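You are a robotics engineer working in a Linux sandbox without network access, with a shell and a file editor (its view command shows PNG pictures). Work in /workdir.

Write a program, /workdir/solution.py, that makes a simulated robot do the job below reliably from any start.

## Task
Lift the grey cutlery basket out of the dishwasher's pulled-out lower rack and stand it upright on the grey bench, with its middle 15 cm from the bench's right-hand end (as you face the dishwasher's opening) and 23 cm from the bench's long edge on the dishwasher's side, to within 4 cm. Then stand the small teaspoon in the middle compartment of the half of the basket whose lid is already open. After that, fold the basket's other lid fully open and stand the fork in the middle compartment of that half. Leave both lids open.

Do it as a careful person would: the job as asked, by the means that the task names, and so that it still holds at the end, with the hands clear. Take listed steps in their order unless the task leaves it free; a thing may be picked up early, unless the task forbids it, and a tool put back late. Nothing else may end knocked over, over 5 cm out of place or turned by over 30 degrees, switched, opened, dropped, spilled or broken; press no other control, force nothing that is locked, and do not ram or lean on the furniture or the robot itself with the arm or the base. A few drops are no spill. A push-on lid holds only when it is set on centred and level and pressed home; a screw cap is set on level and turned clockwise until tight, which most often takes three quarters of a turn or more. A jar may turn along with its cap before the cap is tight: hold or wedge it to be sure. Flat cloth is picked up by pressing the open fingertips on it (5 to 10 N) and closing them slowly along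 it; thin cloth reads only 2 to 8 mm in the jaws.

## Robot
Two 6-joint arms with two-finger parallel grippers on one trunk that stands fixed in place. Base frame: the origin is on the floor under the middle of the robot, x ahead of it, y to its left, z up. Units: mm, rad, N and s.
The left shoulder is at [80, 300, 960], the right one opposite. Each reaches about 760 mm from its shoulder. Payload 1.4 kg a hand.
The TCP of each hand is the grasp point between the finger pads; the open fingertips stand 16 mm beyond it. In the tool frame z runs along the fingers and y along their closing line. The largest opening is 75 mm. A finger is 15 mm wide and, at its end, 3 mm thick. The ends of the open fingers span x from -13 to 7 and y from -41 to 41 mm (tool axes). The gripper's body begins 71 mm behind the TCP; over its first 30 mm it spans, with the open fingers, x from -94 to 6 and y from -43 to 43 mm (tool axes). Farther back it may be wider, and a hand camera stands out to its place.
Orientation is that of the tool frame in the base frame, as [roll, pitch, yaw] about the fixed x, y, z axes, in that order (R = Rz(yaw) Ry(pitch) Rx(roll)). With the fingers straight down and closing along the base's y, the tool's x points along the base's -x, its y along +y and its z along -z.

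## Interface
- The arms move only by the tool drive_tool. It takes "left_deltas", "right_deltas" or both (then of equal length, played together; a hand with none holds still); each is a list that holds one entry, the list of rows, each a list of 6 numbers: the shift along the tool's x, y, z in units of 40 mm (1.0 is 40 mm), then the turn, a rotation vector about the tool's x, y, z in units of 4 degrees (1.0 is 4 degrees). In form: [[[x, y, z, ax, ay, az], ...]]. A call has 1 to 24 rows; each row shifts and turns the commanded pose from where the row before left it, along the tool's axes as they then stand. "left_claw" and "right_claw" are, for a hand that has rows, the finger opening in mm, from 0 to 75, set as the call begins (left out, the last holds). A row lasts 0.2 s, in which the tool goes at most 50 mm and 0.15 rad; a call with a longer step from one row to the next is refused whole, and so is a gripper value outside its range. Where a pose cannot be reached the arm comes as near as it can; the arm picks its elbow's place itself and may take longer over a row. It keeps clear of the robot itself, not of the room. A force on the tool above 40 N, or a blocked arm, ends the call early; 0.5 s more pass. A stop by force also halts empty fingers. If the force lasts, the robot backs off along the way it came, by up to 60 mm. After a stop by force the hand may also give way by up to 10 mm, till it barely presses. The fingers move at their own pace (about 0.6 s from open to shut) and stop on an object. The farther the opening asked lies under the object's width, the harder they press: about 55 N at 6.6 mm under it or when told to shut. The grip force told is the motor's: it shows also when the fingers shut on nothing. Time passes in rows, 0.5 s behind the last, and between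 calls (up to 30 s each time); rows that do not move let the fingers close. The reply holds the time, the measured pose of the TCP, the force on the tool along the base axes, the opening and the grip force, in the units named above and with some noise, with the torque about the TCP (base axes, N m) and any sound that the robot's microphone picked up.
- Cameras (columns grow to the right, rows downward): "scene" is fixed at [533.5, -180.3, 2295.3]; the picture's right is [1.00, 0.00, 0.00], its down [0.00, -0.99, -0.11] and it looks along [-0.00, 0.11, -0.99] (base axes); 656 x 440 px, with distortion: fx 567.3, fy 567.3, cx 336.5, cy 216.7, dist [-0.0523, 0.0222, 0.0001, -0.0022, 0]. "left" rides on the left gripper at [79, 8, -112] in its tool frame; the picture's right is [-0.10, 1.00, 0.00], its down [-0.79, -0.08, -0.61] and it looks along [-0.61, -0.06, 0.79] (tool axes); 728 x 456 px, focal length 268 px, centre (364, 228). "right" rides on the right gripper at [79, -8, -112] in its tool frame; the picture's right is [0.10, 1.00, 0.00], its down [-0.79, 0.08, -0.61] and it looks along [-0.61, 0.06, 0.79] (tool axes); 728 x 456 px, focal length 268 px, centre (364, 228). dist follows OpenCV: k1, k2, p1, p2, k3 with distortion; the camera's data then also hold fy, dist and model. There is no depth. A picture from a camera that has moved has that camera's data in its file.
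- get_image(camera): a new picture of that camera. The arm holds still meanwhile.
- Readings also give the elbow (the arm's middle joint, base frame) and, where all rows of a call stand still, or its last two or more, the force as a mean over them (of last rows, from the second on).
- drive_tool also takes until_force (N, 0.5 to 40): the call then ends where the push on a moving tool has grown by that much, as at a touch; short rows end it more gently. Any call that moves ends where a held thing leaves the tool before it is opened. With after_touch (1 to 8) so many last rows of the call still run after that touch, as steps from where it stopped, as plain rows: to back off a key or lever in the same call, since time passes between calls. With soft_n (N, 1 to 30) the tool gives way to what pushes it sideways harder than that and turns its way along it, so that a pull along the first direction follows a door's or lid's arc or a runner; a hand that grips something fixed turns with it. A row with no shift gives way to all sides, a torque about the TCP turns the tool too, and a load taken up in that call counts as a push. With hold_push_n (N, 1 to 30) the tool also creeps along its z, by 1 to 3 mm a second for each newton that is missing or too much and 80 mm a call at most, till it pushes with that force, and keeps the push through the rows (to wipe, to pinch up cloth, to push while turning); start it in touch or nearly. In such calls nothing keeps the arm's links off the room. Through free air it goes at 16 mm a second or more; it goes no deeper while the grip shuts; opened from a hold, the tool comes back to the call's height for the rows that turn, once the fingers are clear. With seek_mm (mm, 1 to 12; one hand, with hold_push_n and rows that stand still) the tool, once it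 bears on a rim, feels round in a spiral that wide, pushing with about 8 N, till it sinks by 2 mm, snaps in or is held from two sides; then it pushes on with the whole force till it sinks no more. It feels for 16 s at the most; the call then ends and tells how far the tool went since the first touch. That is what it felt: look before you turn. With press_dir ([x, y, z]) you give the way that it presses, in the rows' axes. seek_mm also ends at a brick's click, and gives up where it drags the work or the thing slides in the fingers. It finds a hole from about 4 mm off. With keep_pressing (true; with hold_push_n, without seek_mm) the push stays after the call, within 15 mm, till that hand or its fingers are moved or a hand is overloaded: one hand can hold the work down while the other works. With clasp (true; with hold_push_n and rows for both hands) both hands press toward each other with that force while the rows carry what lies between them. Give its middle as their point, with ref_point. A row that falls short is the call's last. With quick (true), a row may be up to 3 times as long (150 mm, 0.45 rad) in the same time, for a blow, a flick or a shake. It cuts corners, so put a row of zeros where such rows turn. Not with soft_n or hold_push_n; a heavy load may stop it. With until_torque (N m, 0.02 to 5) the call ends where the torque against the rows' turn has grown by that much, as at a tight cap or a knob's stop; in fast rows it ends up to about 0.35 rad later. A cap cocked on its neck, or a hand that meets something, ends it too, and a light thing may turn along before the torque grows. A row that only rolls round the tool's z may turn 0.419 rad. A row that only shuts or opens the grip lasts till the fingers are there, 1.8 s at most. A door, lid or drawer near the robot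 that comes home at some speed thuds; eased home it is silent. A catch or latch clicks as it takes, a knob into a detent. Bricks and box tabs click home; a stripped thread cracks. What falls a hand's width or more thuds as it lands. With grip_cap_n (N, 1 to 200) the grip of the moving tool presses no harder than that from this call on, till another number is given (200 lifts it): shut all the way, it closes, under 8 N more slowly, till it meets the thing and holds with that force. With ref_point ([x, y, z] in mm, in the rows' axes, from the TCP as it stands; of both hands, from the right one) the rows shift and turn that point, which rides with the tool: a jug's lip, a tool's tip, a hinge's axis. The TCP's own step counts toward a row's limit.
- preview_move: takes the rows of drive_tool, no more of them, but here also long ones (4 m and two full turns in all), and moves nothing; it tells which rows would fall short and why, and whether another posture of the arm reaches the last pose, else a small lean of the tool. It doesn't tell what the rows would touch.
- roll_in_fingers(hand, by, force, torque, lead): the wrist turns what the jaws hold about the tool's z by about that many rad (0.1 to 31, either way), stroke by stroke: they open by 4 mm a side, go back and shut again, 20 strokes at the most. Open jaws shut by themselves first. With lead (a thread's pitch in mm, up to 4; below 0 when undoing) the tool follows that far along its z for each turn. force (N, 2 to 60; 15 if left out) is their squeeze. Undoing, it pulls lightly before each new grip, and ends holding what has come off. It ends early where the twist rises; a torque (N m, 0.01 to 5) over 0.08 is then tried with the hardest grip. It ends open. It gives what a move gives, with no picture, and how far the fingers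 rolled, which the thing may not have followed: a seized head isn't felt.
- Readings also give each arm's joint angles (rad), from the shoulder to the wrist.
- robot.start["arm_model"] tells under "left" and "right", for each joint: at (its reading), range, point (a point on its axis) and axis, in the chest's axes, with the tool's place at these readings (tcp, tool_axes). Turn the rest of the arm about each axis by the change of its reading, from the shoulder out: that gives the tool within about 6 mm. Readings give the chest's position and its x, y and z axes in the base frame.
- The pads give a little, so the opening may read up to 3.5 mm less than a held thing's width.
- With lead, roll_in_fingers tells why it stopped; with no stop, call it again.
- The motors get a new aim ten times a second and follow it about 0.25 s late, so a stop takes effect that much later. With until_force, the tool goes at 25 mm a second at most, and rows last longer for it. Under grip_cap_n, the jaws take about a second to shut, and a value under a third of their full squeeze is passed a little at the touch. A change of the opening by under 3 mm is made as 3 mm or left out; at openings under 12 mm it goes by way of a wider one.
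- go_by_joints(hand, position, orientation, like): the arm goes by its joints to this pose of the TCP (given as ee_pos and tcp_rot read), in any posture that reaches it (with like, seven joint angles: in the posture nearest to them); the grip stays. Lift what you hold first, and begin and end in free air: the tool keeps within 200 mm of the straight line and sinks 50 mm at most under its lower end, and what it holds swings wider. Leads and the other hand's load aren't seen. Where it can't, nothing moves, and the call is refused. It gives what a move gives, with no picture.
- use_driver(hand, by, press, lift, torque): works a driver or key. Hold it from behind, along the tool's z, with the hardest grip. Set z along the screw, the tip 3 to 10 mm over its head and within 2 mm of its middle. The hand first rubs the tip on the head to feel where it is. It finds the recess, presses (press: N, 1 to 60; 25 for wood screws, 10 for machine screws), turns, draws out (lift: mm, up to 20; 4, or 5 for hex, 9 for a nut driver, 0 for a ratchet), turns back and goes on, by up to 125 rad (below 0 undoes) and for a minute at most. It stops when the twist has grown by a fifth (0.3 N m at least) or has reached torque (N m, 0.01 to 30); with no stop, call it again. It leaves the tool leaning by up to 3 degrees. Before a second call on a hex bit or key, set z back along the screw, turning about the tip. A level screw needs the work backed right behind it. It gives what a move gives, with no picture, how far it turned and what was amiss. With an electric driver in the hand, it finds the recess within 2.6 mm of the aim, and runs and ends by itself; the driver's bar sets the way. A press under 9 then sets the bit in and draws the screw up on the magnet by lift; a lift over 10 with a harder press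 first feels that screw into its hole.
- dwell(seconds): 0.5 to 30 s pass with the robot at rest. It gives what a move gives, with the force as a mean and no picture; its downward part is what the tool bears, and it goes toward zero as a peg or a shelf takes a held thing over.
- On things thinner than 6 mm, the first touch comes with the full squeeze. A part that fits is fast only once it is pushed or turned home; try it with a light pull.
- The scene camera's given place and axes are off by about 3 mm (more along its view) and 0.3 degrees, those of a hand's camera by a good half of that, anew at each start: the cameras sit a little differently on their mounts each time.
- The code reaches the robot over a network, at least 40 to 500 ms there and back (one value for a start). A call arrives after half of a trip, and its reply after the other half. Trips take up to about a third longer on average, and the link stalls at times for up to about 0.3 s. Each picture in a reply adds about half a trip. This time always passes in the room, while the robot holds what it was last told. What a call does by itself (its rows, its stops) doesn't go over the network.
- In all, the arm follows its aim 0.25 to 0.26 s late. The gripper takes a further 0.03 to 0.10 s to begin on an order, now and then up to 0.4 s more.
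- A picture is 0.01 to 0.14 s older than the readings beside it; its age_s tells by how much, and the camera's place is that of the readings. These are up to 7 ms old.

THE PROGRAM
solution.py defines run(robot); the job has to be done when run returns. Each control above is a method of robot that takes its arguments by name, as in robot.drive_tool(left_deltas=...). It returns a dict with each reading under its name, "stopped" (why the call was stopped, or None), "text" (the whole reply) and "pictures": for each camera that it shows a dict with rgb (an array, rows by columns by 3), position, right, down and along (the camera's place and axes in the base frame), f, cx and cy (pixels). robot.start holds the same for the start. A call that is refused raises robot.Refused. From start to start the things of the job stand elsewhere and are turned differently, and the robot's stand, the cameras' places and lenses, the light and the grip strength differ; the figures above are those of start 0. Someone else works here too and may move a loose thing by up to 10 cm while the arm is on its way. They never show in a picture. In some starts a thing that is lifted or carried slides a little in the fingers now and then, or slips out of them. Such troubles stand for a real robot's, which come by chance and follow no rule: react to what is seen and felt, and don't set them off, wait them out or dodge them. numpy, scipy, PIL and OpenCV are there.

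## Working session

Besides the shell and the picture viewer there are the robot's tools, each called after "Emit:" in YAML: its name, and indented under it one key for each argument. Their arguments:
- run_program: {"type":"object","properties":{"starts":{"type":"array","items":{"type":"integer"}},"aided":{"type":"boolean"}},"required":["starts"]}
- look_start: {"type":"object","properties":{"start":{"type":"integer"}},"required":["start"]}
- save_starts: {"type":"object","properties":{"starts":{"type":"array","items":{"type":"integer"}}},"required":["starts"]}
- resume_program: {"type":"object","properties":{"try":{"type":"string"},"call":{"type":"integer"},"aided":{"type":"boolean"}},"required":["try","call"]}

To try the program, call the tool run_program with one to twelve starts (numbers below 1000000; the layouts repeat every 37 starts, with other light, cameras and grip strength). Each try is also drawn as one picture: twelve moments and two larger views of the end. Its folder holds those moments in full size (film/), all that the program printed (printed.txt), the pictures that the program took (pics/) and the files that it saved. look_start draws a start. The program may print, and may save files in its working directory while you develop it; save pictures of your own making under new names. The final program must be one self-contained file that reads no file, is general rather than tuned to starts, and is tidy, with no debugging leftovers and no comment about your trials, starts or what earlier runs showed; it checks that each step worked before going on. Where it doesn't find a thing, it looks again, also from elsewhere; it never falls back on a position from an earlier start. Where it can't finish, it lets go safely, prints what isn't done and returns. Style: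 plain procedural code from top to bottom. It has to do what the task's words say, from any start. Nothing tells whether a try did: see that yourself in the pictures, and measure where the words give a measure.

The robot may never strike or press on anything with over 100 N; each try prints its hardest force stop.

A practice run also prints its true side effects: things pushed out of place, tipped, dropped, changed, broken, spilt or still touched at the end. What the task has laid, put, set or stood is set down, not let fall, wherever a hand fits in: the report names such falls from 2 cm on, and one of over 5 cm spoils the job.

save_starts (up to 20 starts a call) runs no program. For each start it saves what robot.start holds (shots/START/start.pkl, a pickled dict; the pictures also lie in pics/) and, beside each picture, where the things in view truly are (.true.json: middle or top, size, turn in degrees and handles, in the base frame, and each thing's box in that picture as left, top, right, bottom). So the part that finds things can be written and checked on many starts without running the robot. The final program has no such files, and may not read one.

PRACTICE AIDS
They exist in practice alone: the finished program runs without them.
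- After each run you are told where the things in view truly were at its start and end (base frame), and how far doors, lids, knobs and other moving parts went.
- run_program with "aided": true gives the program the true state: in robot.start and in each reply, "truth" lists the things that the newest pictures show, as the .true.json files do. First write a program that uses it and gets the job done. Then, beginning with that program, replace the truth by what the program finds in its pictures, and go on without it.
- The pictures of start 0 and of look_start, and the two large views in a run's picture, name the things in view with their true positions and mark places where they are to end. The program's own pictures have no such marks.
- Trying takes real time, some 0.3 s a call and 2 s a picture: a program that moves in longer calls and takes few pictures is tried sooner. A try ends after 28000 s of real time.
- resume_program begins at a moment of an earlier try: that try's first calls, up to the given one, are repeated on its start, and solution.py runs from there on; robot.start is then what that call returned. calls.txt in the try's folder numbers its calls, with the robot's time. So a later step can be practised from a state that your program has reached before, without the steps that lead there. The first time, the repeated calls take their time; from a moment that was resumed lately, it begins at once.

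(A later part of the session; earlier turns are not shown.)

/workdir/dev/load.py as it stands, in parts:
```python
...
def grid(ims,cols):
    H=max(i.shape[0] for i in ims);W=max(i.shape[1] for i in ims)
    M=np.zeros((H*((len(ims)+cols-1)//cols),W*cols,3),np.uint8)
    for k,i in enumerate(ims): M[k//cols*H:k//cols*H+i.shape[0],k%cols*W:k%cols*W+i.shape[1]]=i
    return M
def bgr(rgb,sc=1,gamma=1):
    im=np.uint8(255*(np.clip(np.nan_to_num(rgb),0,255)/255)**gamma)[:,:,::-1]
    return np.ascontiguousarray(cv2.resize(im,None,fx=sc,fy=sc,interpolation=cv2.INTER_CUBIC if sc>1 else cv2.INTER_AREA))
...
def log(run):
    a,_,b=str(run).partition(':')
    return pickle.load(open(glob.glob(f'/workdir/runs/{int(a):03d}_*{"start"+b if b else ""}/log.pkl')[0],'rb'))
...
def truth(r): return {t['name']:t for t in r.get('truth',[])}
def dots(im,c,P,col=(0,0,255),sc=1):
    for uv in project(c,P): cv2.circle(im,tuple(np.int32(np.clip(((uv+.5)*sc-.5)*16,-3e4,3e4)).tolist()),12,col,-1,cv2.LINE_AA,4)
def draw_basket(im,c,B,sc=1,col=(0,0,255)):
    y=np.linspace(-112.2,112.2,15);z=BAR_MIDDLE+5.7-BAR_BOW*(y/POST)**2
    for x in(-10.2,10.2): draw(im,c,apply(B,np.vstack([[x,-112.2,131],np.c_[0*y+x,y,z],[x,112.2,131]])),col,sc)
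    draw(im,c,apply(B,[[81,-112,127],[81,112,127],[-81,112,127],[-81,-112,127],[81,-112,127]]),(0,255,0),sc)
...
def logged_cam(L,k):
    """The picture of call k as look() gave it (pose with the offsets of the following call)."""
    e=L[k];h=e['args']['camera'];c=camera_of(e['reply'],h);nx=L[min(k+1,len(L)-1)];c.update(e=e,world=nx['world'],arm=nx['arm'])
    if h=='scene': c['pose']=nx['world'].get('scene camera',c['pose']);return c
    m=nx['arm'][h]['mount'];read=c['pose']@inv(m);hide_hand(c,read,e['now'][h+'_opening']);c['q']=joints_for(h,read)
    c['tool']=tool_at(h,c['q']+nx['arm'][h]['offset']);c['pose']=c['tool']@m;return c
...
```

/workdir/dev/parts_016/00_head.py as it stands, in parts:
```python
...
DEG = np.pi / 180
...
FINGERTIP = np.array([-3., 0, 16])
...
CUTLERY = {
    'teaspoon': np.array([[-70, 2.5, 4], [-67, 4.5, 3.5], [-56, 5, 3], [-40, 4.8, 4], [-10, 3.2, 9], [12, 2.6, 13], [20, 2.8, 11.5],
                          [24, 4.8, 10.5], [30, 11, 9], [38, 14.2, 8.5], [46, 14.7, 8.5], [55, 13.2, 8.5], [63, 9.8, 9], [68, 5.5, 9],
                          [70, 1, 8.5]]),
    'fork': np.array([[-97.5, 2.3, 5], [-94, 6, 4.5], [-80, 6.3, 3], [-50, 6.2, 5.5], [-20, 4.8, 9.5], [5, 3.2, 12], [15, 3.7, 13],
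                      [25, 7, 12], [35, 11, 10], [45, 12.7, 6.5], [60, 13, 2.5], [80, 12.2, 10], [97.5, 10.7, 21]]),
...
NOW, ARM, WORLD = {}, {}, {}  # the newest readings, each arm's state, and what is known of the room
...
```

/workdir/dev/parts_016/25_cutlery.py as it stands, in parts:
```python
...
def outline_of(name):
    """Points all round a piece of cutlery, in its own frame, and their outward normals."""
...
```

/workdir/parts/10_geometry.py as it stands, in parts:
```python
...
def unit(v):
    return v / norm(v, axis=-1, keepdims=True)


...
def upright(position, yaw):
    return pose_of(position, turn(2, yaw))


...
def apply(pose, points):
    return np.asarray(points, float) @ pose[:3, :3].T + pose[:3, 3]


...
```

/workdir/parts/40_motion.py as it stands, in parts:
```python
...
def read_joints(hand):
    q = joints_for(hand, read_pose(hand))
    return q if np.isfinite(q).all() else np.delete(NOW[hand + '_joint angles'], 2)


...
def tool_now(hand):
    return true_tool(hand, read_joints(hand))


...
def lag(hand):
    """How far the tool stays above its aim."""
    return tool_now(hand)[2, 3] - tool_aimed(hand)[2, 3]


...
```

```bash
cd /workdir && export OMP_NUM_THREADS=1 OPENBLAS_NUM_THREADS=1; cat dev/v1.py; cat > dev/v5.py <<'E'
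from load import *
# v5.py RUN:call,call ... : montage of the pictures of these calls with overlays
ims=[];sc=float(sys.argv[1]);cols=int(sys.argv[2])
for a in sys.argv[3:]:
    run,calls=a.split('/');st,L=log(run)
    for n in map(int,calls.split(',')):
        k=n-1;c=logged_cam(L,k);im=bgr(c['rgb'],sc,0.7);W=c['world']
        if 'basket' in W: draw_basket(im,c,W['basket'],sc)
        if c['name']!='scene' and c['arm'][c['name']]['holds'] in CUTLERY:
            A=c['arm'][c['name']];dots(im,c,apply(c['tool']@inv(A['grip']),outline_of(A['holds'])[0][::3]),(0,255,255),sc)
        for nm,p in W['lying'].items(): dots(im,c,apply(p,outline_of(nm)[0][::3]),(255,255,0),sc)
        cv2.putText(im,'%s %d %s'%(run,n,'/'.join(c['e']['where'][-3:-1])),(4,14),0,.5,(0,255,255));ims.append(im)
cv2.imwrite('/workdir/view/a.png',grid(ims,cols))
E
cat > dev/v6.py <<'E'
from load import *
st,L=log(sys.argv[1])
print([(e['n'],e['args']['camera'][0],e['where'][-2][:14]) for e in L[int(sys.argv[2]):int(sys.argv[3])] if e['call']=='get_image'])
E
python3 dev/v6.py 17:0 175 200; python3 dev/v6.py 17:12 205 372; python3 dev/v6.py 17:5 420 465
```

```text
from load import *
run=sys.argv[1];sel=eval('np.s_['+(sys.argv[2] if len(sys.argv)>2 else ':')+']');sc=float(sys.argv[3]) if len(sys.argv)>3 else 1
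C=all_cams(run);ims=[]
for k in np.atleast_1d(np.arange(len(C))[list(sel) if isinstance(sel,tuple) else sel]):
    c=C[k];W=c['world'];im=bgr(c['rgb'],sc,.7)
    if 'basket' in W:
        draw_basket(im,c,W['basket'],sc)
        for h in (1,-1): draw(im,c,apply(hinge(W['basket'],h,W['lids'][h]),[[0,-99,0],[70,-99,0],[70,-20,0],[79,-20,0],[79,20,0],[70,20,0],[70,99,0],[0,99,0]]),(255,128,0),sc)
    for n,P in W['lying'].items(): dots(im,c,apply(P,outline_of(n)[0][::2]),(0,255,255),sc)
    if c['name']!='scene' and c['arm'][c['name']]['holds'] in CUTLERY: dots(im,c,apply(c['tool'],c['arm'][c['name']]['load'][:,:3]),(255,0,255),sc)
    cv2.putText(im,f"{k} #{c['e']['n']} {c['name']} {'/'.join(c['e']['where'][-3:-2])}",(4,14),0,.5,(0,0,255),1);ims.append(im)
    print(k,c['e']['n'],c['name'],c['e']['where'][2:],'B',W['basket'][:3,3] if 'basket' in W else '',round(heading(W['basket'][:,0])/DEG,1) if 'basket' in W else '',np.array(list(W['lids'].values()))/DEG,c['arm'][c['name']]['offset']/DEG if c['name']!='scene' else '')
cv2.imwrite('view/a.png',grid(ims,max(2,int(1800/ims[0].shape[1]))))
[(182, 'l', 'sight_held_pie'), (184, 'l', 'look_from'), (189, 'l', 'sight_held_pie'), (193, 'l', 'put_in_basket'), (194, 's', 'confirm_basket')]
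[(211, 'l', 'sight_held_pie'), (214, 'l', 'look_from'), (219, 'l', 'sight_held_pie'), (222, 'l', 'put_in_basket'), (223, 's', 'confirm_basket'), (245, 's', 'look_from_abov'), (247, 'l', 'look_from'), (249, 's', 'look_from_abov'), (252, 'l', 'look_from'), (259, 'l', 'pick_up'), (271, 'l', 'sight_held_pie'), (274, 'l', 'look_from'), (278, 'l', 'sight_held_pie'), (285, 'l', 'put_in_basket'), (286, 's', 'confirm_basket'), (307, 's', 'look_from_abov'), (309, 'l', 'look_from'), (311, 's', 'look_from_abov'), (314, 'l', 'look_from'), (320, 'l', 'pick_up'), (331, 'l', 'sight_held_pie'), (334, 'l', 'look_from'), (336, 'l', 'sight_held_pie'), (341, 'l', 'put_in_basket'), (357, 'l', 'put_in_basket'), (363, 's', 'look_from_abov'), (365, 'r', 'look_from'), (367, 's', 'look_from_abov'), (369, 'l', 'look_from'), (371, 's', 'look_from_abov')]
[(428, 'r', 'sight_held_pie'), (431, 'r', 'look_from'), (434, 'r', 'sight_held_pie'), (438, 'r', 'put_in_basket'), (450, 'r', 'put_in_basket'), (454, 'r', 'put_in_basket'), (457, 's', 'look_from_abov'), (459, 'r', 'look_from'), (461, 's', 'look_from_abov'), (463, 'l', 'look_from'), (465, 's', 'look_from_abov')]
```

```bash
cd /workdir && export OMP_NUM_THREADS=1 OPENBLAS_NUM_THREADS=1; python3 dev/v5.py 0.85 3 17:0/182,189,193 17:12/219,222,341 17:5/434,438,454
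```

```text
(no output)
```

View /workdir/view/a.png

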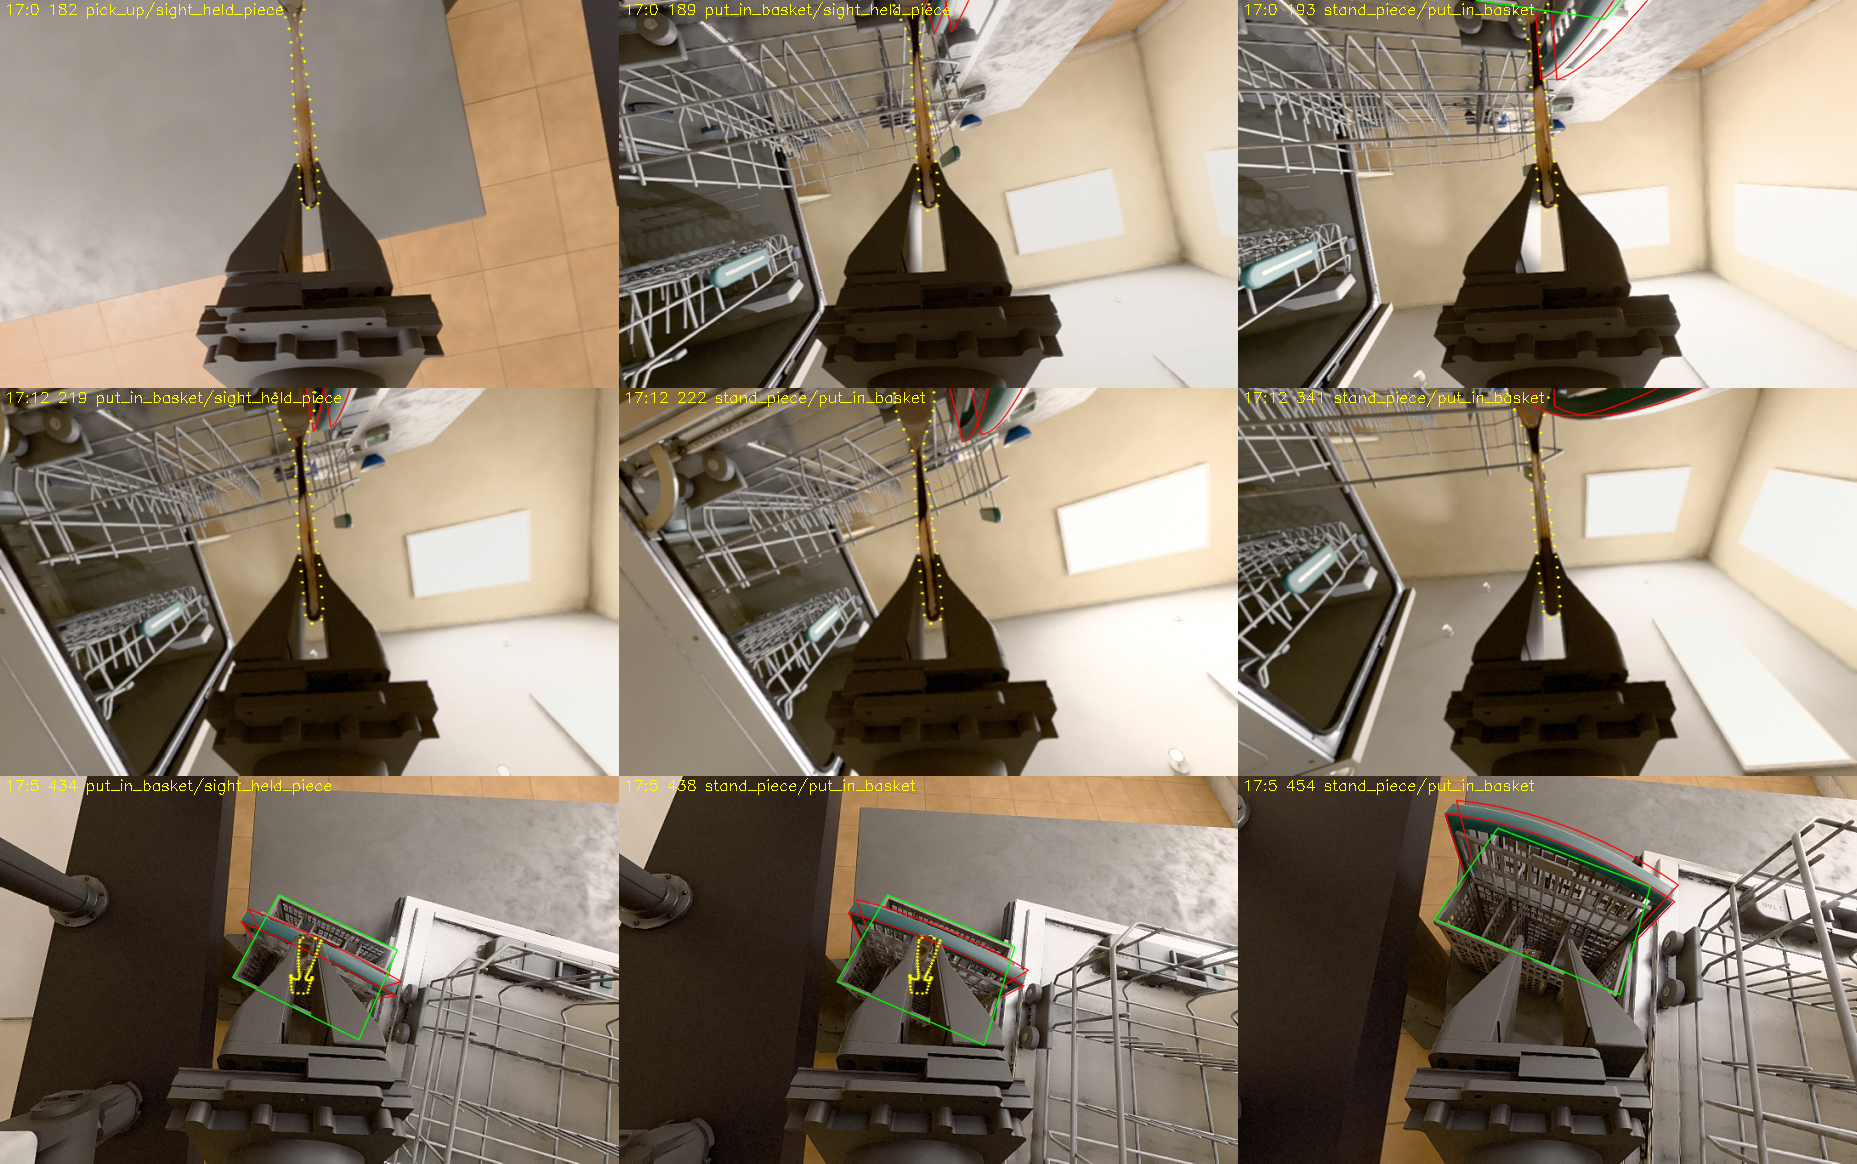

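```bash
cd /workdir && export OMP_NUM_THREADS=1 OPENBLAS_NUM_THREADS=1; cat > dev/v7.py <<'E'
from load import *
for run in sys.argv[1:]:
    st,L=log(run);seq=[]
    for k,e in enumerate(L):
        if e['call']=='drive_tool':
            h='left' if 'left_deltas' in e['args'] else 'right';NOW.update(e['reply']);ARM.update(e['arm'])
            if 'sink_to_touch' in e['where']:
                if not seq:
                    NOW.update(L[k-1]['reply']);ARM.update(L[k-1]['arm']);seq.append((lag(h),tool_now(h)[2,3],NOW[h+'_force'][2]));NOW.update(e['reply']);ARM.update(e['arm'])
                seq.append((lag(h),tool_now(h)[2,3],NOW[h+'_force'][2]));w=e['where'][-4];hh=h;q=read_joints(h);tip=apply(tool_now(h),FINGERTIP)
            elif seq:
                s=np.array(seq);print(run,e['n'],hh[0],w,'open',e['reply'][hh+'_opening'],'q',np.round(q/DEG),'tip',tip);print('    lag',s[:,0]);print('    Fz ',s[:,2]);seq=[]
E
python3 dev/v7.py 17:5 17:12 17:0 | cut -c1-200
```

```text
17:5 43 r set_basket_down open 13.4 q [ 12.  25. 151. -75.  29.  79.] tip [349.5 -59.9 930.1]
    lag [-10.  -10.3  -9.7 -10.6  -9.5  -7.1  -4.4  -2.3   0.9   4. ]
    Fz  [-0.2 -0.4  0.6  0.3 -2.2  0.5  1.4  2.6  4.3  4.9]
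17:5 72 l pick_up open 6.2 q [ 13.  51.  94.  12.  79. -28.] tip [527.6 170.5 712. ]
    lag [-0.2  4.2  3.   3.4  3.5  7.1]
    Fz  [2.1 2.2 1.9 1.7 2.2 4.5]
17:5 96 l pick_up open 6.2 q [ 14.  51.  93.  12.  79. -28.] tip [526.5 169.2 711.9]
    lag [-0.4  1.1 -0.1  2.   5.7]
    Fz  [2.4 1.7 2.2 4.  4.3]
17:5 111 l lay_down open 6.2 q [ 12.  50.  92.  35. 116.  90.] tip [485.2 251.5 712.7]
    lag [ 0.6  0.2  1.1 -0.   0.   0.2  1.4  5.1]
    Fz  [2.8 2.7 1.5 1.1 1.3 0.6 2.6 3.6]
17:5 136 l pick_up open 7.9 q [-12.  71.  66.  57.  61.  63.] tip [486.9 267.  708.5]
    lag [0.9 3.5 3.6 3.2 3.  3.1 6.6]
    Fz  [1.  0.7 2.7 3.3 1.9 2.2 3.9]
17:5 165 l pick_up open 7.7 q [-13.  68.  71.  54.  60.  64.] tip [479.2 270.  708.1]
    lag [0.4 0.7 1.8 0.4 0.1 2.5 6. ]
    Fz  [3.1 1.5 1.6 3.1 0.5 3.7 4.1]
17:5 192 l pick_up open 7.7 q [-15.  66.  78.  49.  60.  66.] tip [472.5 282.1 707.9]
    lag [-1.   0.2 -0.3 -0.3  0.6  3.7  7.2]
    Fz  [2.  3.  2.3 1.3 4.1 2.6 5.6]
17:5 226 l put_in_basket open 7.7 q [ 42.  25. 122. -12.  59. -32.] tip [353.4 -62.7 830.4]
    lag [0.2 0.1 0.7 0.7 0.8 1.2 0.5 0.5 1.5 4.3 7.7]
    Fz  [2.3 1.5 1.6 1.1 1.9 1.2 2.1 2.  1.6 2.4 4.4]
17:5 263 l pick_up open 8.2 q [  2.  35. 129.  23.  94. -18.] tip [289.9 315.6 707.5]
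    lag [ 0.1  0.  -0.6 -0.6  0.9  4.5  7.9]
    Fz  [ 2.2  1.4  1.5  1.6  3.7  7.1 11.1]
17:5 278 l lay_down open 7.9 q [  3.  44. 109.  31.  86.  41.] tip [379.  242.4 707.2]
    lag [0.4 0.  0.6 0.6 0.8 0.7 1.3 2.5 6.2]
    Fz  [1.7 0.9 2.7 0.6 1.5 0.1 0.6 3.2 4.8]
17:5 298 r pick_up open 0.0 q [ 65.  61.  79.   2. 106.  16.] tip [338.5 214.1 722.4]
    lag [ 0.7 -0.7 -1.6 -0.5  2.4  6.1]
    Fz  [2.1 2.7 3.1 2.3 3.6 6.5]
17:5 322 r pick_up open 0.0 q [60. 62. 73.  3. 97.  5.] tip [375.2 220.1 736.5]
    lag [-1.5  2.8  6.8]
    Fz  [-0.2  2.1  3.4]
17:5 348 r pick_up open 0.0 q [60. 67. 62.  9. 97.  5.] tip [390.5 237.1 736.2]
    lag [-1.   2.7  6.8]
    Fz  [-2.7  1.2  2.6]
17:5 372 r pick_up open 10.1 q [60. 66. 69.  4. 96.  5.] tip [383.2 224.1 720.9]
    lag [ 0.3 -1.9 -3.6 -1.2  1.4  5.4]
    Fz  [3.4 2.6 2.3 1.9 4.7 4.9]
17:5 399 r pick_up open 0.0 q [56. 71. 56. 11. 89. -4.] tip [420.2 236.  734.6]
    lag [-3.3  1.4  6.9]
    Fz  [-1.3  2.4  1.3]
17:5 424 r pick_up open 10.3 q [56. 73. 55. 11. 88. -4.] tip [419.5 233.5 720.1]
    lag [-1.  -1.9  0.  -2.1  1.8  5.6]
    Fz  [1.3 2.8 1.1 2.5 3.6 4.9]
17:5 451 r put_in_basket open 10.3 q [ -4.  10. 142.  23.  31.  91.] tip [ 316.3 -140.2  893.6]
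    lag [2.2 3.1 3.  2.4 3.7 7.1]
    Fz  [1.3 1.1 1.5 1.4 1.4 3.3]
17:12 44 r set_basket_down open 13.6 q [  8.  35. 139. -76.  22.  86.] tip [385.8 -70.7 926.8]
    lag [-10.1 -10.2  -9.8  -9.6  -9.8 -10.3  -8.3  -5.8  -2.3   0.9   4.3]
    Fz  [ 2.6  0.2  0.8  1.5 -0.4  0.5  1.7  1.   3.2  5.1  5.9]
17:12 71 l pick_up open 6.3 q [ 17.  48. 111.  17.  64.  91.] tip [378.3  79.1 704.9]
    lag [1.1 0.8 0.7 0.8 0.2 0.8 4.4 8.1]
    Fz  [0.2 1.  1.8 1.5 1.4 4.2 6.3 6.1]
17:12 89 l lay_down open 6.3 q [ 19.  60.  84.  37. 117. -79.] tip [501.7 275.3 706.3]
    lag [-0.2 -1.5 -1.6 -1.3 -0.6 -0.6  0.3  0.4  4.2  7.2]
    Fz  [ 2.7 -0.1  0.   2.2  1.   2.2  3.   2.8  3.1  4.9]
17:12 107 l pick_up open 0.0 q [-17.  72.  58.  60.  60.  62.] tip [504.  308.2 717.3]
    lag [-0.9  5.7]
    Fz  [0.2 3.3]
17:12 131 l pick_up open 7.7 q [-17.  74.  58.  59.  60.  62.] tip [500.9 308.4 701.7]
    lag [-0.8  0.3  0.3 -0.1  3.6  7. ]
    Fz  [1.3 1.9 1.2 2.9 4.5 4.5]
17:12 163 l put_in_basket open 7.7 q [ 37.  32. 102.  13.  50. -50.] tip [383.5 -63.5 832.3]
    lag [2.2 0.8 1.  1.7 1.2 1.9 1.  1.5 2.8 6.4]
    Fz  [1.3 1.7 1.9 1.4 2.  1.3 1.  2.4 1.1 2.6]
17:12 208 l pick_up open 9.4 q [-9. 69. 71. 68. 82. 16.] tip [370.7 307.8 703.4]
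    lag [ 0.3  0.9  3.9  4.   4.   4.8  4.6  6.4 10. ]
    Fz  [-2.8  0.8  3.6  2.4  1.2  2.3  2.   2.3  4.1]
17:12 241 l come_free open 9.4 q [-9. 69. 71. 69. 82. 15.] tip [368.6 311.1 703. ]
    lag [-4.2 -4.6 -4.3 -5.3 -4.5 -4.  -4.3 -3.7 -3.   0.2  4.   7.8]
    Fz  [2.9 1.6 1.7 2.  1.8 1.7 0.9 2.3 2.4 5.  4.1 6.4]
17:12 268 l pick_up open 9.8 q [-9. 70. 70. 69. 82. 15.] tip [369.8 311.4 703.2]
    lag [-0.6 -0.2 -0.4 -0.7  2.5  6.1]
    Fz  [3.1 3.2 1.5 4.1 4.  4.2]
17:12 303 l come_free open 9.4 q [-9. 70. 71. 72. 81. 15.] tip [351.8 305.5 708.6]
    lag [1.6 1.4 2.5 1.9 2.4 2.1 1.5 2.  2.7 2.  5.2]
    Fz  [1.5 1.3 1.1 1.8 2.3 2.  1.1 1.7 2.6 3.  3. ]
17:12 327 l pick_up open 9.4 q [ -7.  47. 106.  38.  85.  22.] tip [345.2 300.5 704. ]
    lag [1.  1.7 0.6 0.4 3.7 7.2]
    Fz  [1.6 1.4 1.2 2.2 2.8 5.8]
17:12 358 l put_in_basket open 9.4 q [ 76.  44. 108. -41. 170.  31.] tip [ 347.5 -128.   869.1]
    lag [-0.1 -0.8 -0.3 -0.4 -1.2 -1.6  0.4  4.   7.8]
    Fz  [1.1 1.5 0.6 2.  2.3 2.8 3.1 4.2 4.8]
17:0 43 r set_basket_down open 13.5 q [ 22.  27. 145. -71.  31.  76.] tip [340.   -0.5 928.5]
    lag [-10.4 -11.1 -10.1 -10.9 -10.2  -7.6  -5.8  -3.3  -1.2   1.8]
    Fz  [ 0.7 -0.9  0.3  0.2  2.   0.7  1.3  1.4  2.8  4.2]
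17:0 74 l pick_up open 7.8 q [-20.  43. 134.  -6.  58. 108.] tip [401.3 285.6 713.1]
    lag [0.3 3.2 1.8 1.5 1.8 1.5 4.5 8.3]
    Fz  [-0.5  4.2  3.   2.2  4.3  2.2  5.1  7.9]
17:0 104 l put_in_basket open 7.8 q [ 37.  17. 130.  -9.  66. -23.] tip [352.   -0.9 831.4]
    lag [1.8 1.5 0.8 1.4 0.9 1.8 1.5 2.1 1.2 1.8 5.3]
    Fz  [2.  1.6 1.1 2.1 1.2 1.1 2.8 0.9 1.5 2.9 3.8]
17:0 147 l pick_up open 14.6 q [ -5.  42. 143.  15.  63.  57.] tip [212.  195.3 713. ]
    lag [-0.4  0.7  0.6  1.4  4.7  8.1]
    Fz  [ 1.   1.4  2.1  4.5 10.1 12.2]
17:0 161 l lay_down open 14.6 q [ 24.  44. 131.  15. 125. -72.] tip [328.7 328.2 713.4]
    lag [-0.1 -0.5 -0.6 -0.3 -0.  -0.1  2.2  5.8]
    Fz  [3.4 1.1 0.8 1.3 2.8 2.5 3.4 7.4]
17:0 179 l pick_up open 10.4 q [-34.  56. 100.  49.  68.  43.] tip [336.2 368.1 713.1]
    lag [-0.5 -0.4 -0.4  0.   1.7  5.4]
    Fz  [3.3 1.1 1.8 1.8 2.2 4.6]
17:0 211 l come_free open 10.4 q [-34.  56. 100.  50.  69.  42.] tip [334.1 372.4 712.8]
    lag [-0.  -0.2  0.2 -0.9 -0.1 -0.5  0.1  0.3  0.1  1.3  2.   3.6  7.5]
    Fz  [1.4 1.  1.9 2.4 1.1 1.7 1.5 2.8 1.1 3.  2.8 4.4 5.8]
17:0 234 l pick_up open 10.4 q [-35.  57.  99.  51.  69.  41.] tip [332.  372.1 712.8]
    lag [-0.4 -0.4 -1.2 -0.6  2.2  5.8]
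    Fz  [2.6 1.8 2.  1.2 3.8 6.7]
17:0 269 l come_free open 10.4 q [-35.  57.  98.  51.  69.  42.] tip [336.5 378.3 712.7]
    lag [1.8 1.5 0.7 1.4 1.2 1.6 1.3 1.5 1.5 2.4 3.5 4.3 8.1]
    Fz  [1.5 3.1 2.7 2.1 0.9 1.9 0.9 1.4 1.8 3.  2.3 3.6 5.8]
17:0 296 l pick_up open 10.4 q [-35.  58.  95.  53.  69.  42.] tip [341.9 382.7 713. ]
    lag [0.9 0.7 0.8 0.5 1.9 5.7]
    Fz  [1.9 2.4 2.1 3.1 3.5 4.1]
17:0 328 l come_free open 10.4 q [-36.  58.  96.  52.  69.  42.] tip [343.6 385.4 712.8]
    lag [-0.3 -0.2  0.   0.   0.2 -0.2 -0.4 -0.3  0.1  2.1  2.7  4.   7.8]
    Fz  [2.  1.5 1.6 2.4 0.9 1.3 1.2 2.5 2.3 2.1 2.9 3.7 6.9]
17:0 351 l pick_up open 10.4 q [-35.  59.  94.  53.  69.  42.] tip [344.8 383.7 712.7]
    lag [0.2 1.3 0.9 0.6 1.1 4.8 8.3]
    Fz  [-0.1  3.   3.   2.7  2.8  5.5  5.5]
17:0 381 l come_free open 10.4 q [-35.  59.  93.  54.  69.  41.] tip [346.4 389.6 712.9]
    lag [-0.1  0.7  0.4  0.3  0.7  0.7  0.5  0.5  1.7  2.3  3.2  6.9]
    Fz  [1.3 1.3 1.2 1.2 2.2 1.5 2.3 2.3 1.9 3.2 2.6 5.8]
17:0 411 l pick_up open 10.4 q [-35.  61.  89.  56.  69.  41.] tip [354.2 394.2 713.1]
    lag [0.2 2.2 3.7 4.3 4.1 5.3 9. ]
    Fz  [-1.5  1.1  1.9  2.1  1.5  3.4  5.5]
```

```bash
cd /workdir && export OMP_NUM_THREADS=1 OPENBLAS_NUM_THREADS=1; cat > dev/t53.py <<'E'
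from load import *
for run in sys.argv[1:]:
    st,L=log(run)
    for k,e in enumerate(L):
        if e['call']!='get_image' or e['args']['camera']=='scene': continue
        h=e['args']['camera'];n=e['arm'][h]['holds']
        if n not in CUTLERY: continue
        T=truth(e['reply']);t=T.get(n)
        if not t or not t.get('handles'): continue
        c=logged_cam(L,k);ax=unit(np.array(t['centre'])-t['handles'][0]);out=[]
        for g in (e['arm'][h]['grip'],c['arm'][h]['grip']):
            P=c['tool']@inv(g);m=unit(np.array([0,0,CUTLERY[n][:,2].max()/2+.5])-HP) if 0 else None
            a=P[:3,:3].T@ax;out.append(np.array([np.arctan2(a[1],a[0]),np.arctan2(a[2],a[0])])/DEG)
        s=''
        if 'cutlery basket' in T and 'put_in_basket' in e['where']:
            b=T['cutlery basket'];B=upright(np.array(b['centre'])-[0,0,109],b['yaw']*DEG)
            mid=[0,0,7 if n=='teaspoon' else 11]
            s='centre in basket true %s model %s'%(apply(inv(B),t['centre']),apply(inv(c['world']['basket'])@P,mid))
        print(run,e['n'],h[0],n,e['where'][-3],'yaw,pitch before',out[0],'after',out[1],s)
    for n in CUTLERY:
        t=truth(st).get(n)
        if t: d=np.array(t['centre'])-t['handles'][0];print(n,'lying pitch',np.arcsin(d[2]/norm(d))/DEG,norm(d))
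E
python3 dev/t53.py 17:5 17:12 17:0 | cut -c1-200
```

```text
17:5 99 l teaspoon pick_up yaw,pitch before [0.5 3.1] after [-1.   5.3] 
17:5 195 l teaspoon pick_up yaw,pitch before [-2.   2.9] after [-2.2  2.3] 
17:5 198 l teaspoon measure_basket yaw,pitch before [-0.5 -2.6] after [-0.5 -2.6] centre in basket true [-129.   -21.5  236. ] model [-126.3  -18.   233.5]
17:5 200 l teaspoon put_in_basket yaw,pitch before [-0.5 -1.7] after [-0.5 -1.7] centre in basket true [-44.1  -9.5 253. ] model [-42.   -7.6 250.6]
17:5 205 l teaspoon stand_piece yaw,pitch before [-1.4  1.1] after [-1.4  1.1] centre in basket true [-46.6  -1.9 217. ] model [-40.7  -0.7 213.9]
17:5 225 l teaspoon stand_piece yaw,pitch before [-1.   1.8] after [-1.   1.8] centre in basket true [-50.    3.2  72. ] model [-40.7   5.4  66.9]
17:5 267 l fork pick_up yaw,pitch before [0.1 6.5] after [-0.5  7.4] 
17:5 428 r fork pick_up yaw,pitch before [1.  6.5] after [1.  6.5] 
17:5 431 r fork measure_basket yaw,pitch before [ 0.8 -9.9] after [ 0.8 -9.9] centre in basket true [121.7 -15.  188. ] model [150.8 -19.  198.8]
17:5 434 r fork put_in_basket yaw,pitch before [-1.4  2.3] after [-1.4  2.3] centre in basket true [ 38.7  -7.3 268. ] model [ 48.7  -0.6 277. ]
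17:5 438 r fork stand_piece yaw,pitch before [-0.7  4. ] after [-0.7  4. ] centre in basket true [ 46.   -3.9 229. ] model [ 57.1   1.8 238.3]
17:5 450 r fork stand_piece yaw,pitch before [-0.8  5.1] after [-0.8  5.1] centre in basket true [ 43.9   0.6 101. ] model [ 53.1   4.8 109.4]
teaspoon lying pitch 0.0 19.1049731745428
fork lying pitch 8.27184888565127 27.80287754891569
17:12 74 l teaspoon pick_up yaw,pitch before [2.5 2.9] after [2.5 2.9] 
17:12 136 l teaspoon pick_up yaw,pitch before [1.4 0. ] after [1.4 2.1] 
17:12 139 l teaspoon measure_basket yaw,pitch before [1.7 1.6] after [1.7 1.6] centre in basket true [-168.8  -25.6  198. ] model [-154.5  -27.1  195.6]
17:12 142 l teaspoon put_in_basket yaw,pitch before [0.4 0.6] after [0.1 4.1] centre in basket true [-55.8  -7.7 248. ] model [-54.3  -6.6 244.5]
17:12 147 l teaspoon stand_piece yaw,pitch before [-2.6  3.5] after [-2.6  3.5] centre in basket true [-49.    2.2 214. ] model [-46.4   1.9 210. ]
17:12 162 l teaspoon stand_piece yaw,pitch before [-1.6  4.3] after [-1.6  4.3] centre in basket true [-49.7   1.   72. ] model [-44.9   0.4  63.8]
17:12 211 l fork pick_up yaw,pitch before [2.1 8.5] after [1.4 9.4] 
17:12 214 l fork measure_basket yaw,pitch before [-0.   8.6] after [-0.   8.6] centre in basket true [-113.6   18.2  247. ] model [-111.6   18.4  245.9]
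17:12 219 l fork put_in_basket yaw,pitch before [-3.2  8.4] after [-3.2  8.4] centre in basket true [ 43.2 -14.3 267. ] model [ 37.1 -28.6 274.2]
17:12 222 l fork stand_piece yaw,pitch before [-3.3  9.4] after [-3.3  9.4] centre in basket true [ 57.2   2.9 233. ] model [ 54.9 -15.2 239.3]
17:12 271 l fork pick_up yaw,pitch before [1.1 8.2] after [0.1 9.7] 
17:12 274 l fork measure_basket yaw,pitch before [0.  8.7] after [0.  8.7] centre in basket true [-110.4   13.9  240. ] model [-105.2   16.   239.7]
17:12 278 l fork put_in_basket yaw,pitch before [-3.3  8.5] after [-3.3  8.5] centre in basket true [ 43.4 -15.3 269. ] model [ 55.4 -15.9 284.5]
17:12 285 l fork stand_piece yaw,pitch before [-3.1 19.2] after [-3.1 19.2] centre in basket true [ 41.  -13.9 223. ] model [ 54.6  -5.9 233.1]
17:12 331 l fork pick_up yaw,pitch before [1.5 6.4] after [1.1 6.3] 
17:12 334 l fork measure_basket yaw,pitch before [-0.7  8.9] after [-0.7  8.9] centre in basket true [-115.  -31.  254.] model [-115.2  -34.8  253.6]
17:12 336 l fork put_in_basket yaw,pitch before [-5.9  4.7] after [-5.5  2.3] centre in basket true [ 40.2 -11.8 276. ] model [ 49.9 -21.2 282.4]
17:12 341 l fork stand_piece yaw,pitch before [-2.2  4. ] after [-2.2  4. ] centre in basket true [ 47.9  -6.3 239. ] model [ 50.6 -20.3 244.8]
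17:12 357 l fork stand_piece yaw,pitch before [-0.9  4.8] after [-0.9  4.8] centre in basket true [ 43.1   2.7 101. ] model [ 49.7 -14.7 101.2]
teaspoon lying pitch 0.0 19.6468827043885
fork lying pitch 8.478713147086157 27.129319932501073
17:0 76 l teaspoon pick_up yaw,pitch before [-3.8 -0.5] after [-2.5 -1.9] 
17:0 79 l teaspoon measure_basket yaw,pitch before [ 1.1 -1.2] after [ 1.1 -1.2] centre in basket true [-124.2  -18.6  229. ] model [-121.8  -18.7  227.6]
17:0 81 l teaspoon put_in_basket yaw,pitch before [ 0.7 -1.6] after [0.4 4.1] centre in basket true [-41.   -5.1 255. ] model [-34.9  -4.2 252. ]
17:0 86 l teaspoon stand_piece yaw,pitch before [-1.7  1. ] after [-1.7  1. ] centre in basket true [-52.4  -0.7 218. ] model [-43.1   1.1 211.8]
17:0 103 l teaspoon stand_piece yaw,pitch before [0.2 5.9] after [0.2 5.9] centre in basket true [-55.5   3.7  72. ] model [-45.4   5.8  65.6]
17:0 150 l fork pick_up yaw,pitch before [-0.   7.9] after [0.6 8.2] 
17:0 182 l fork pick_up yaw,pitch before [0.7 8.6] after [0.4 9.4] 
17:0 184 l fork measure_basket yaw,pitch before [-1.9  6.9] after [-1.9  6.9] centre in basket true [-96.    4.9 268. ] model [-90.3   5.3 264.1]
17:0 189 l fork put_in_basket yaw,pitch before [-2.4  6.9] after [-2.9 12.2] centre in basket true [ 49.7  -1.  285. ] model [ 55.7   9.  284.2]
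17:0 193 l fork stand_piece yaw,pitch before [-1.8 12.7] after [-1.8 12.7] centre in basket true [ 45.6 -17.5 240. ] model [ 51.8  -9.  240.3]
17:0 237 l fork pick_up yaw,pitch before [1.  6.1] after [0.4 5.7] 
17:0 240 l fork measure_basket yaw,pitch before [0.7 6.2] after [0.7 6.2] centre in basket true [-148.   -14.2  185. ] model [-145.4  -16.1  185.7]
17:0 244 l fork put_in_basket yaw,pitch before [-0.9  6.4] after [-1.   8.2] centre in basket true [ 47.3   4.6 280. ] model [ 52.6  10.4 284. ]
17:0 250 l fork stand_piece yaw,pitch before [-1.1  9.4] after [-1.1  9.4] centre in basket true [ 50.2   5.3 233. ] model [ 55.8  11.  237. ]
17:0 299 l fork pick_up yaw,pitch before [-1.8  8.3] after [-1.3  7.9] 
17:0 302 l fork measure_basket yaw,pitch before [-0.5  5.8] after [-0.5  5.8] centre in basket true [-108.9  -46.7  244. ] model [-107.3  -48.5  241.9]
17:0 305 l fork put_in_basket yaw,pitch before [-2.7  4.9] after [-2.7  5.7] centre in basket true [ 54.3   1.2 282. ] model [ 58.8   3.2 282.1]
17:0 309 l fork stand_piece yaw,pitch before [-2.7  6.6] after [-2.7  6.6] centre in basket true [ 47.3   0.5 235. ] model [ 51.1   2.2 235.1]
17:0 354 l fork pick_up yaw,pitch before [-1.3  6.5] after [-0.6  6. ] 
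17:0 356 l fork measure_basket yaw,pitch before [-0.9  3.9] after [-0.9  3.9] centre in basket true [-90.9   5.2 227. ] model [-91.    5.  226.9]
17:0 360 l fork put_in_basket yaw,pitch before [-3.1  5.2] after [-3.5  9.3] centre in basket true [ 54.3   1.2 282. ] model [ 58.2   9.1 285.3]
17:0 364 l fork stand_piece yaw,pitch before [-2.7  9.7] after [-2.7  9.7] centre in basket true [ 47.  -10.9 233. ] model [ 50.3  -2.4 236.6]
17:0 414 l fork pick_up yaw,pitch before [-1.1  8.6] after [-0.8  7.5] 
17:0 416 l fork measure_basket yaw,pitch before [-1.4  4.1] after [-1.4  4.1] centre in basket true [-85.6  16.8 232. ] model [-85.2  16.6 232.3]
17:0 421 l fork put_in_basket yaw,pitch before [-2.5  4.9] after [-2.5  4.9] centre in basket true [ 53.1   1.9 280. ] model [ 57.5   2.  282.7]
17:0 429 l fork stand_piece yaw,pitch before [-1.5  6.9] after [-1.5  6.9] centre in basket true [ 51.9  10.9 233. ] model [ 56.6  10.6 235.7]
teaspoon lying pitch 0.0 19.4164878389476
fork lying pitch 8.33176126606288 27.60434748368452
```

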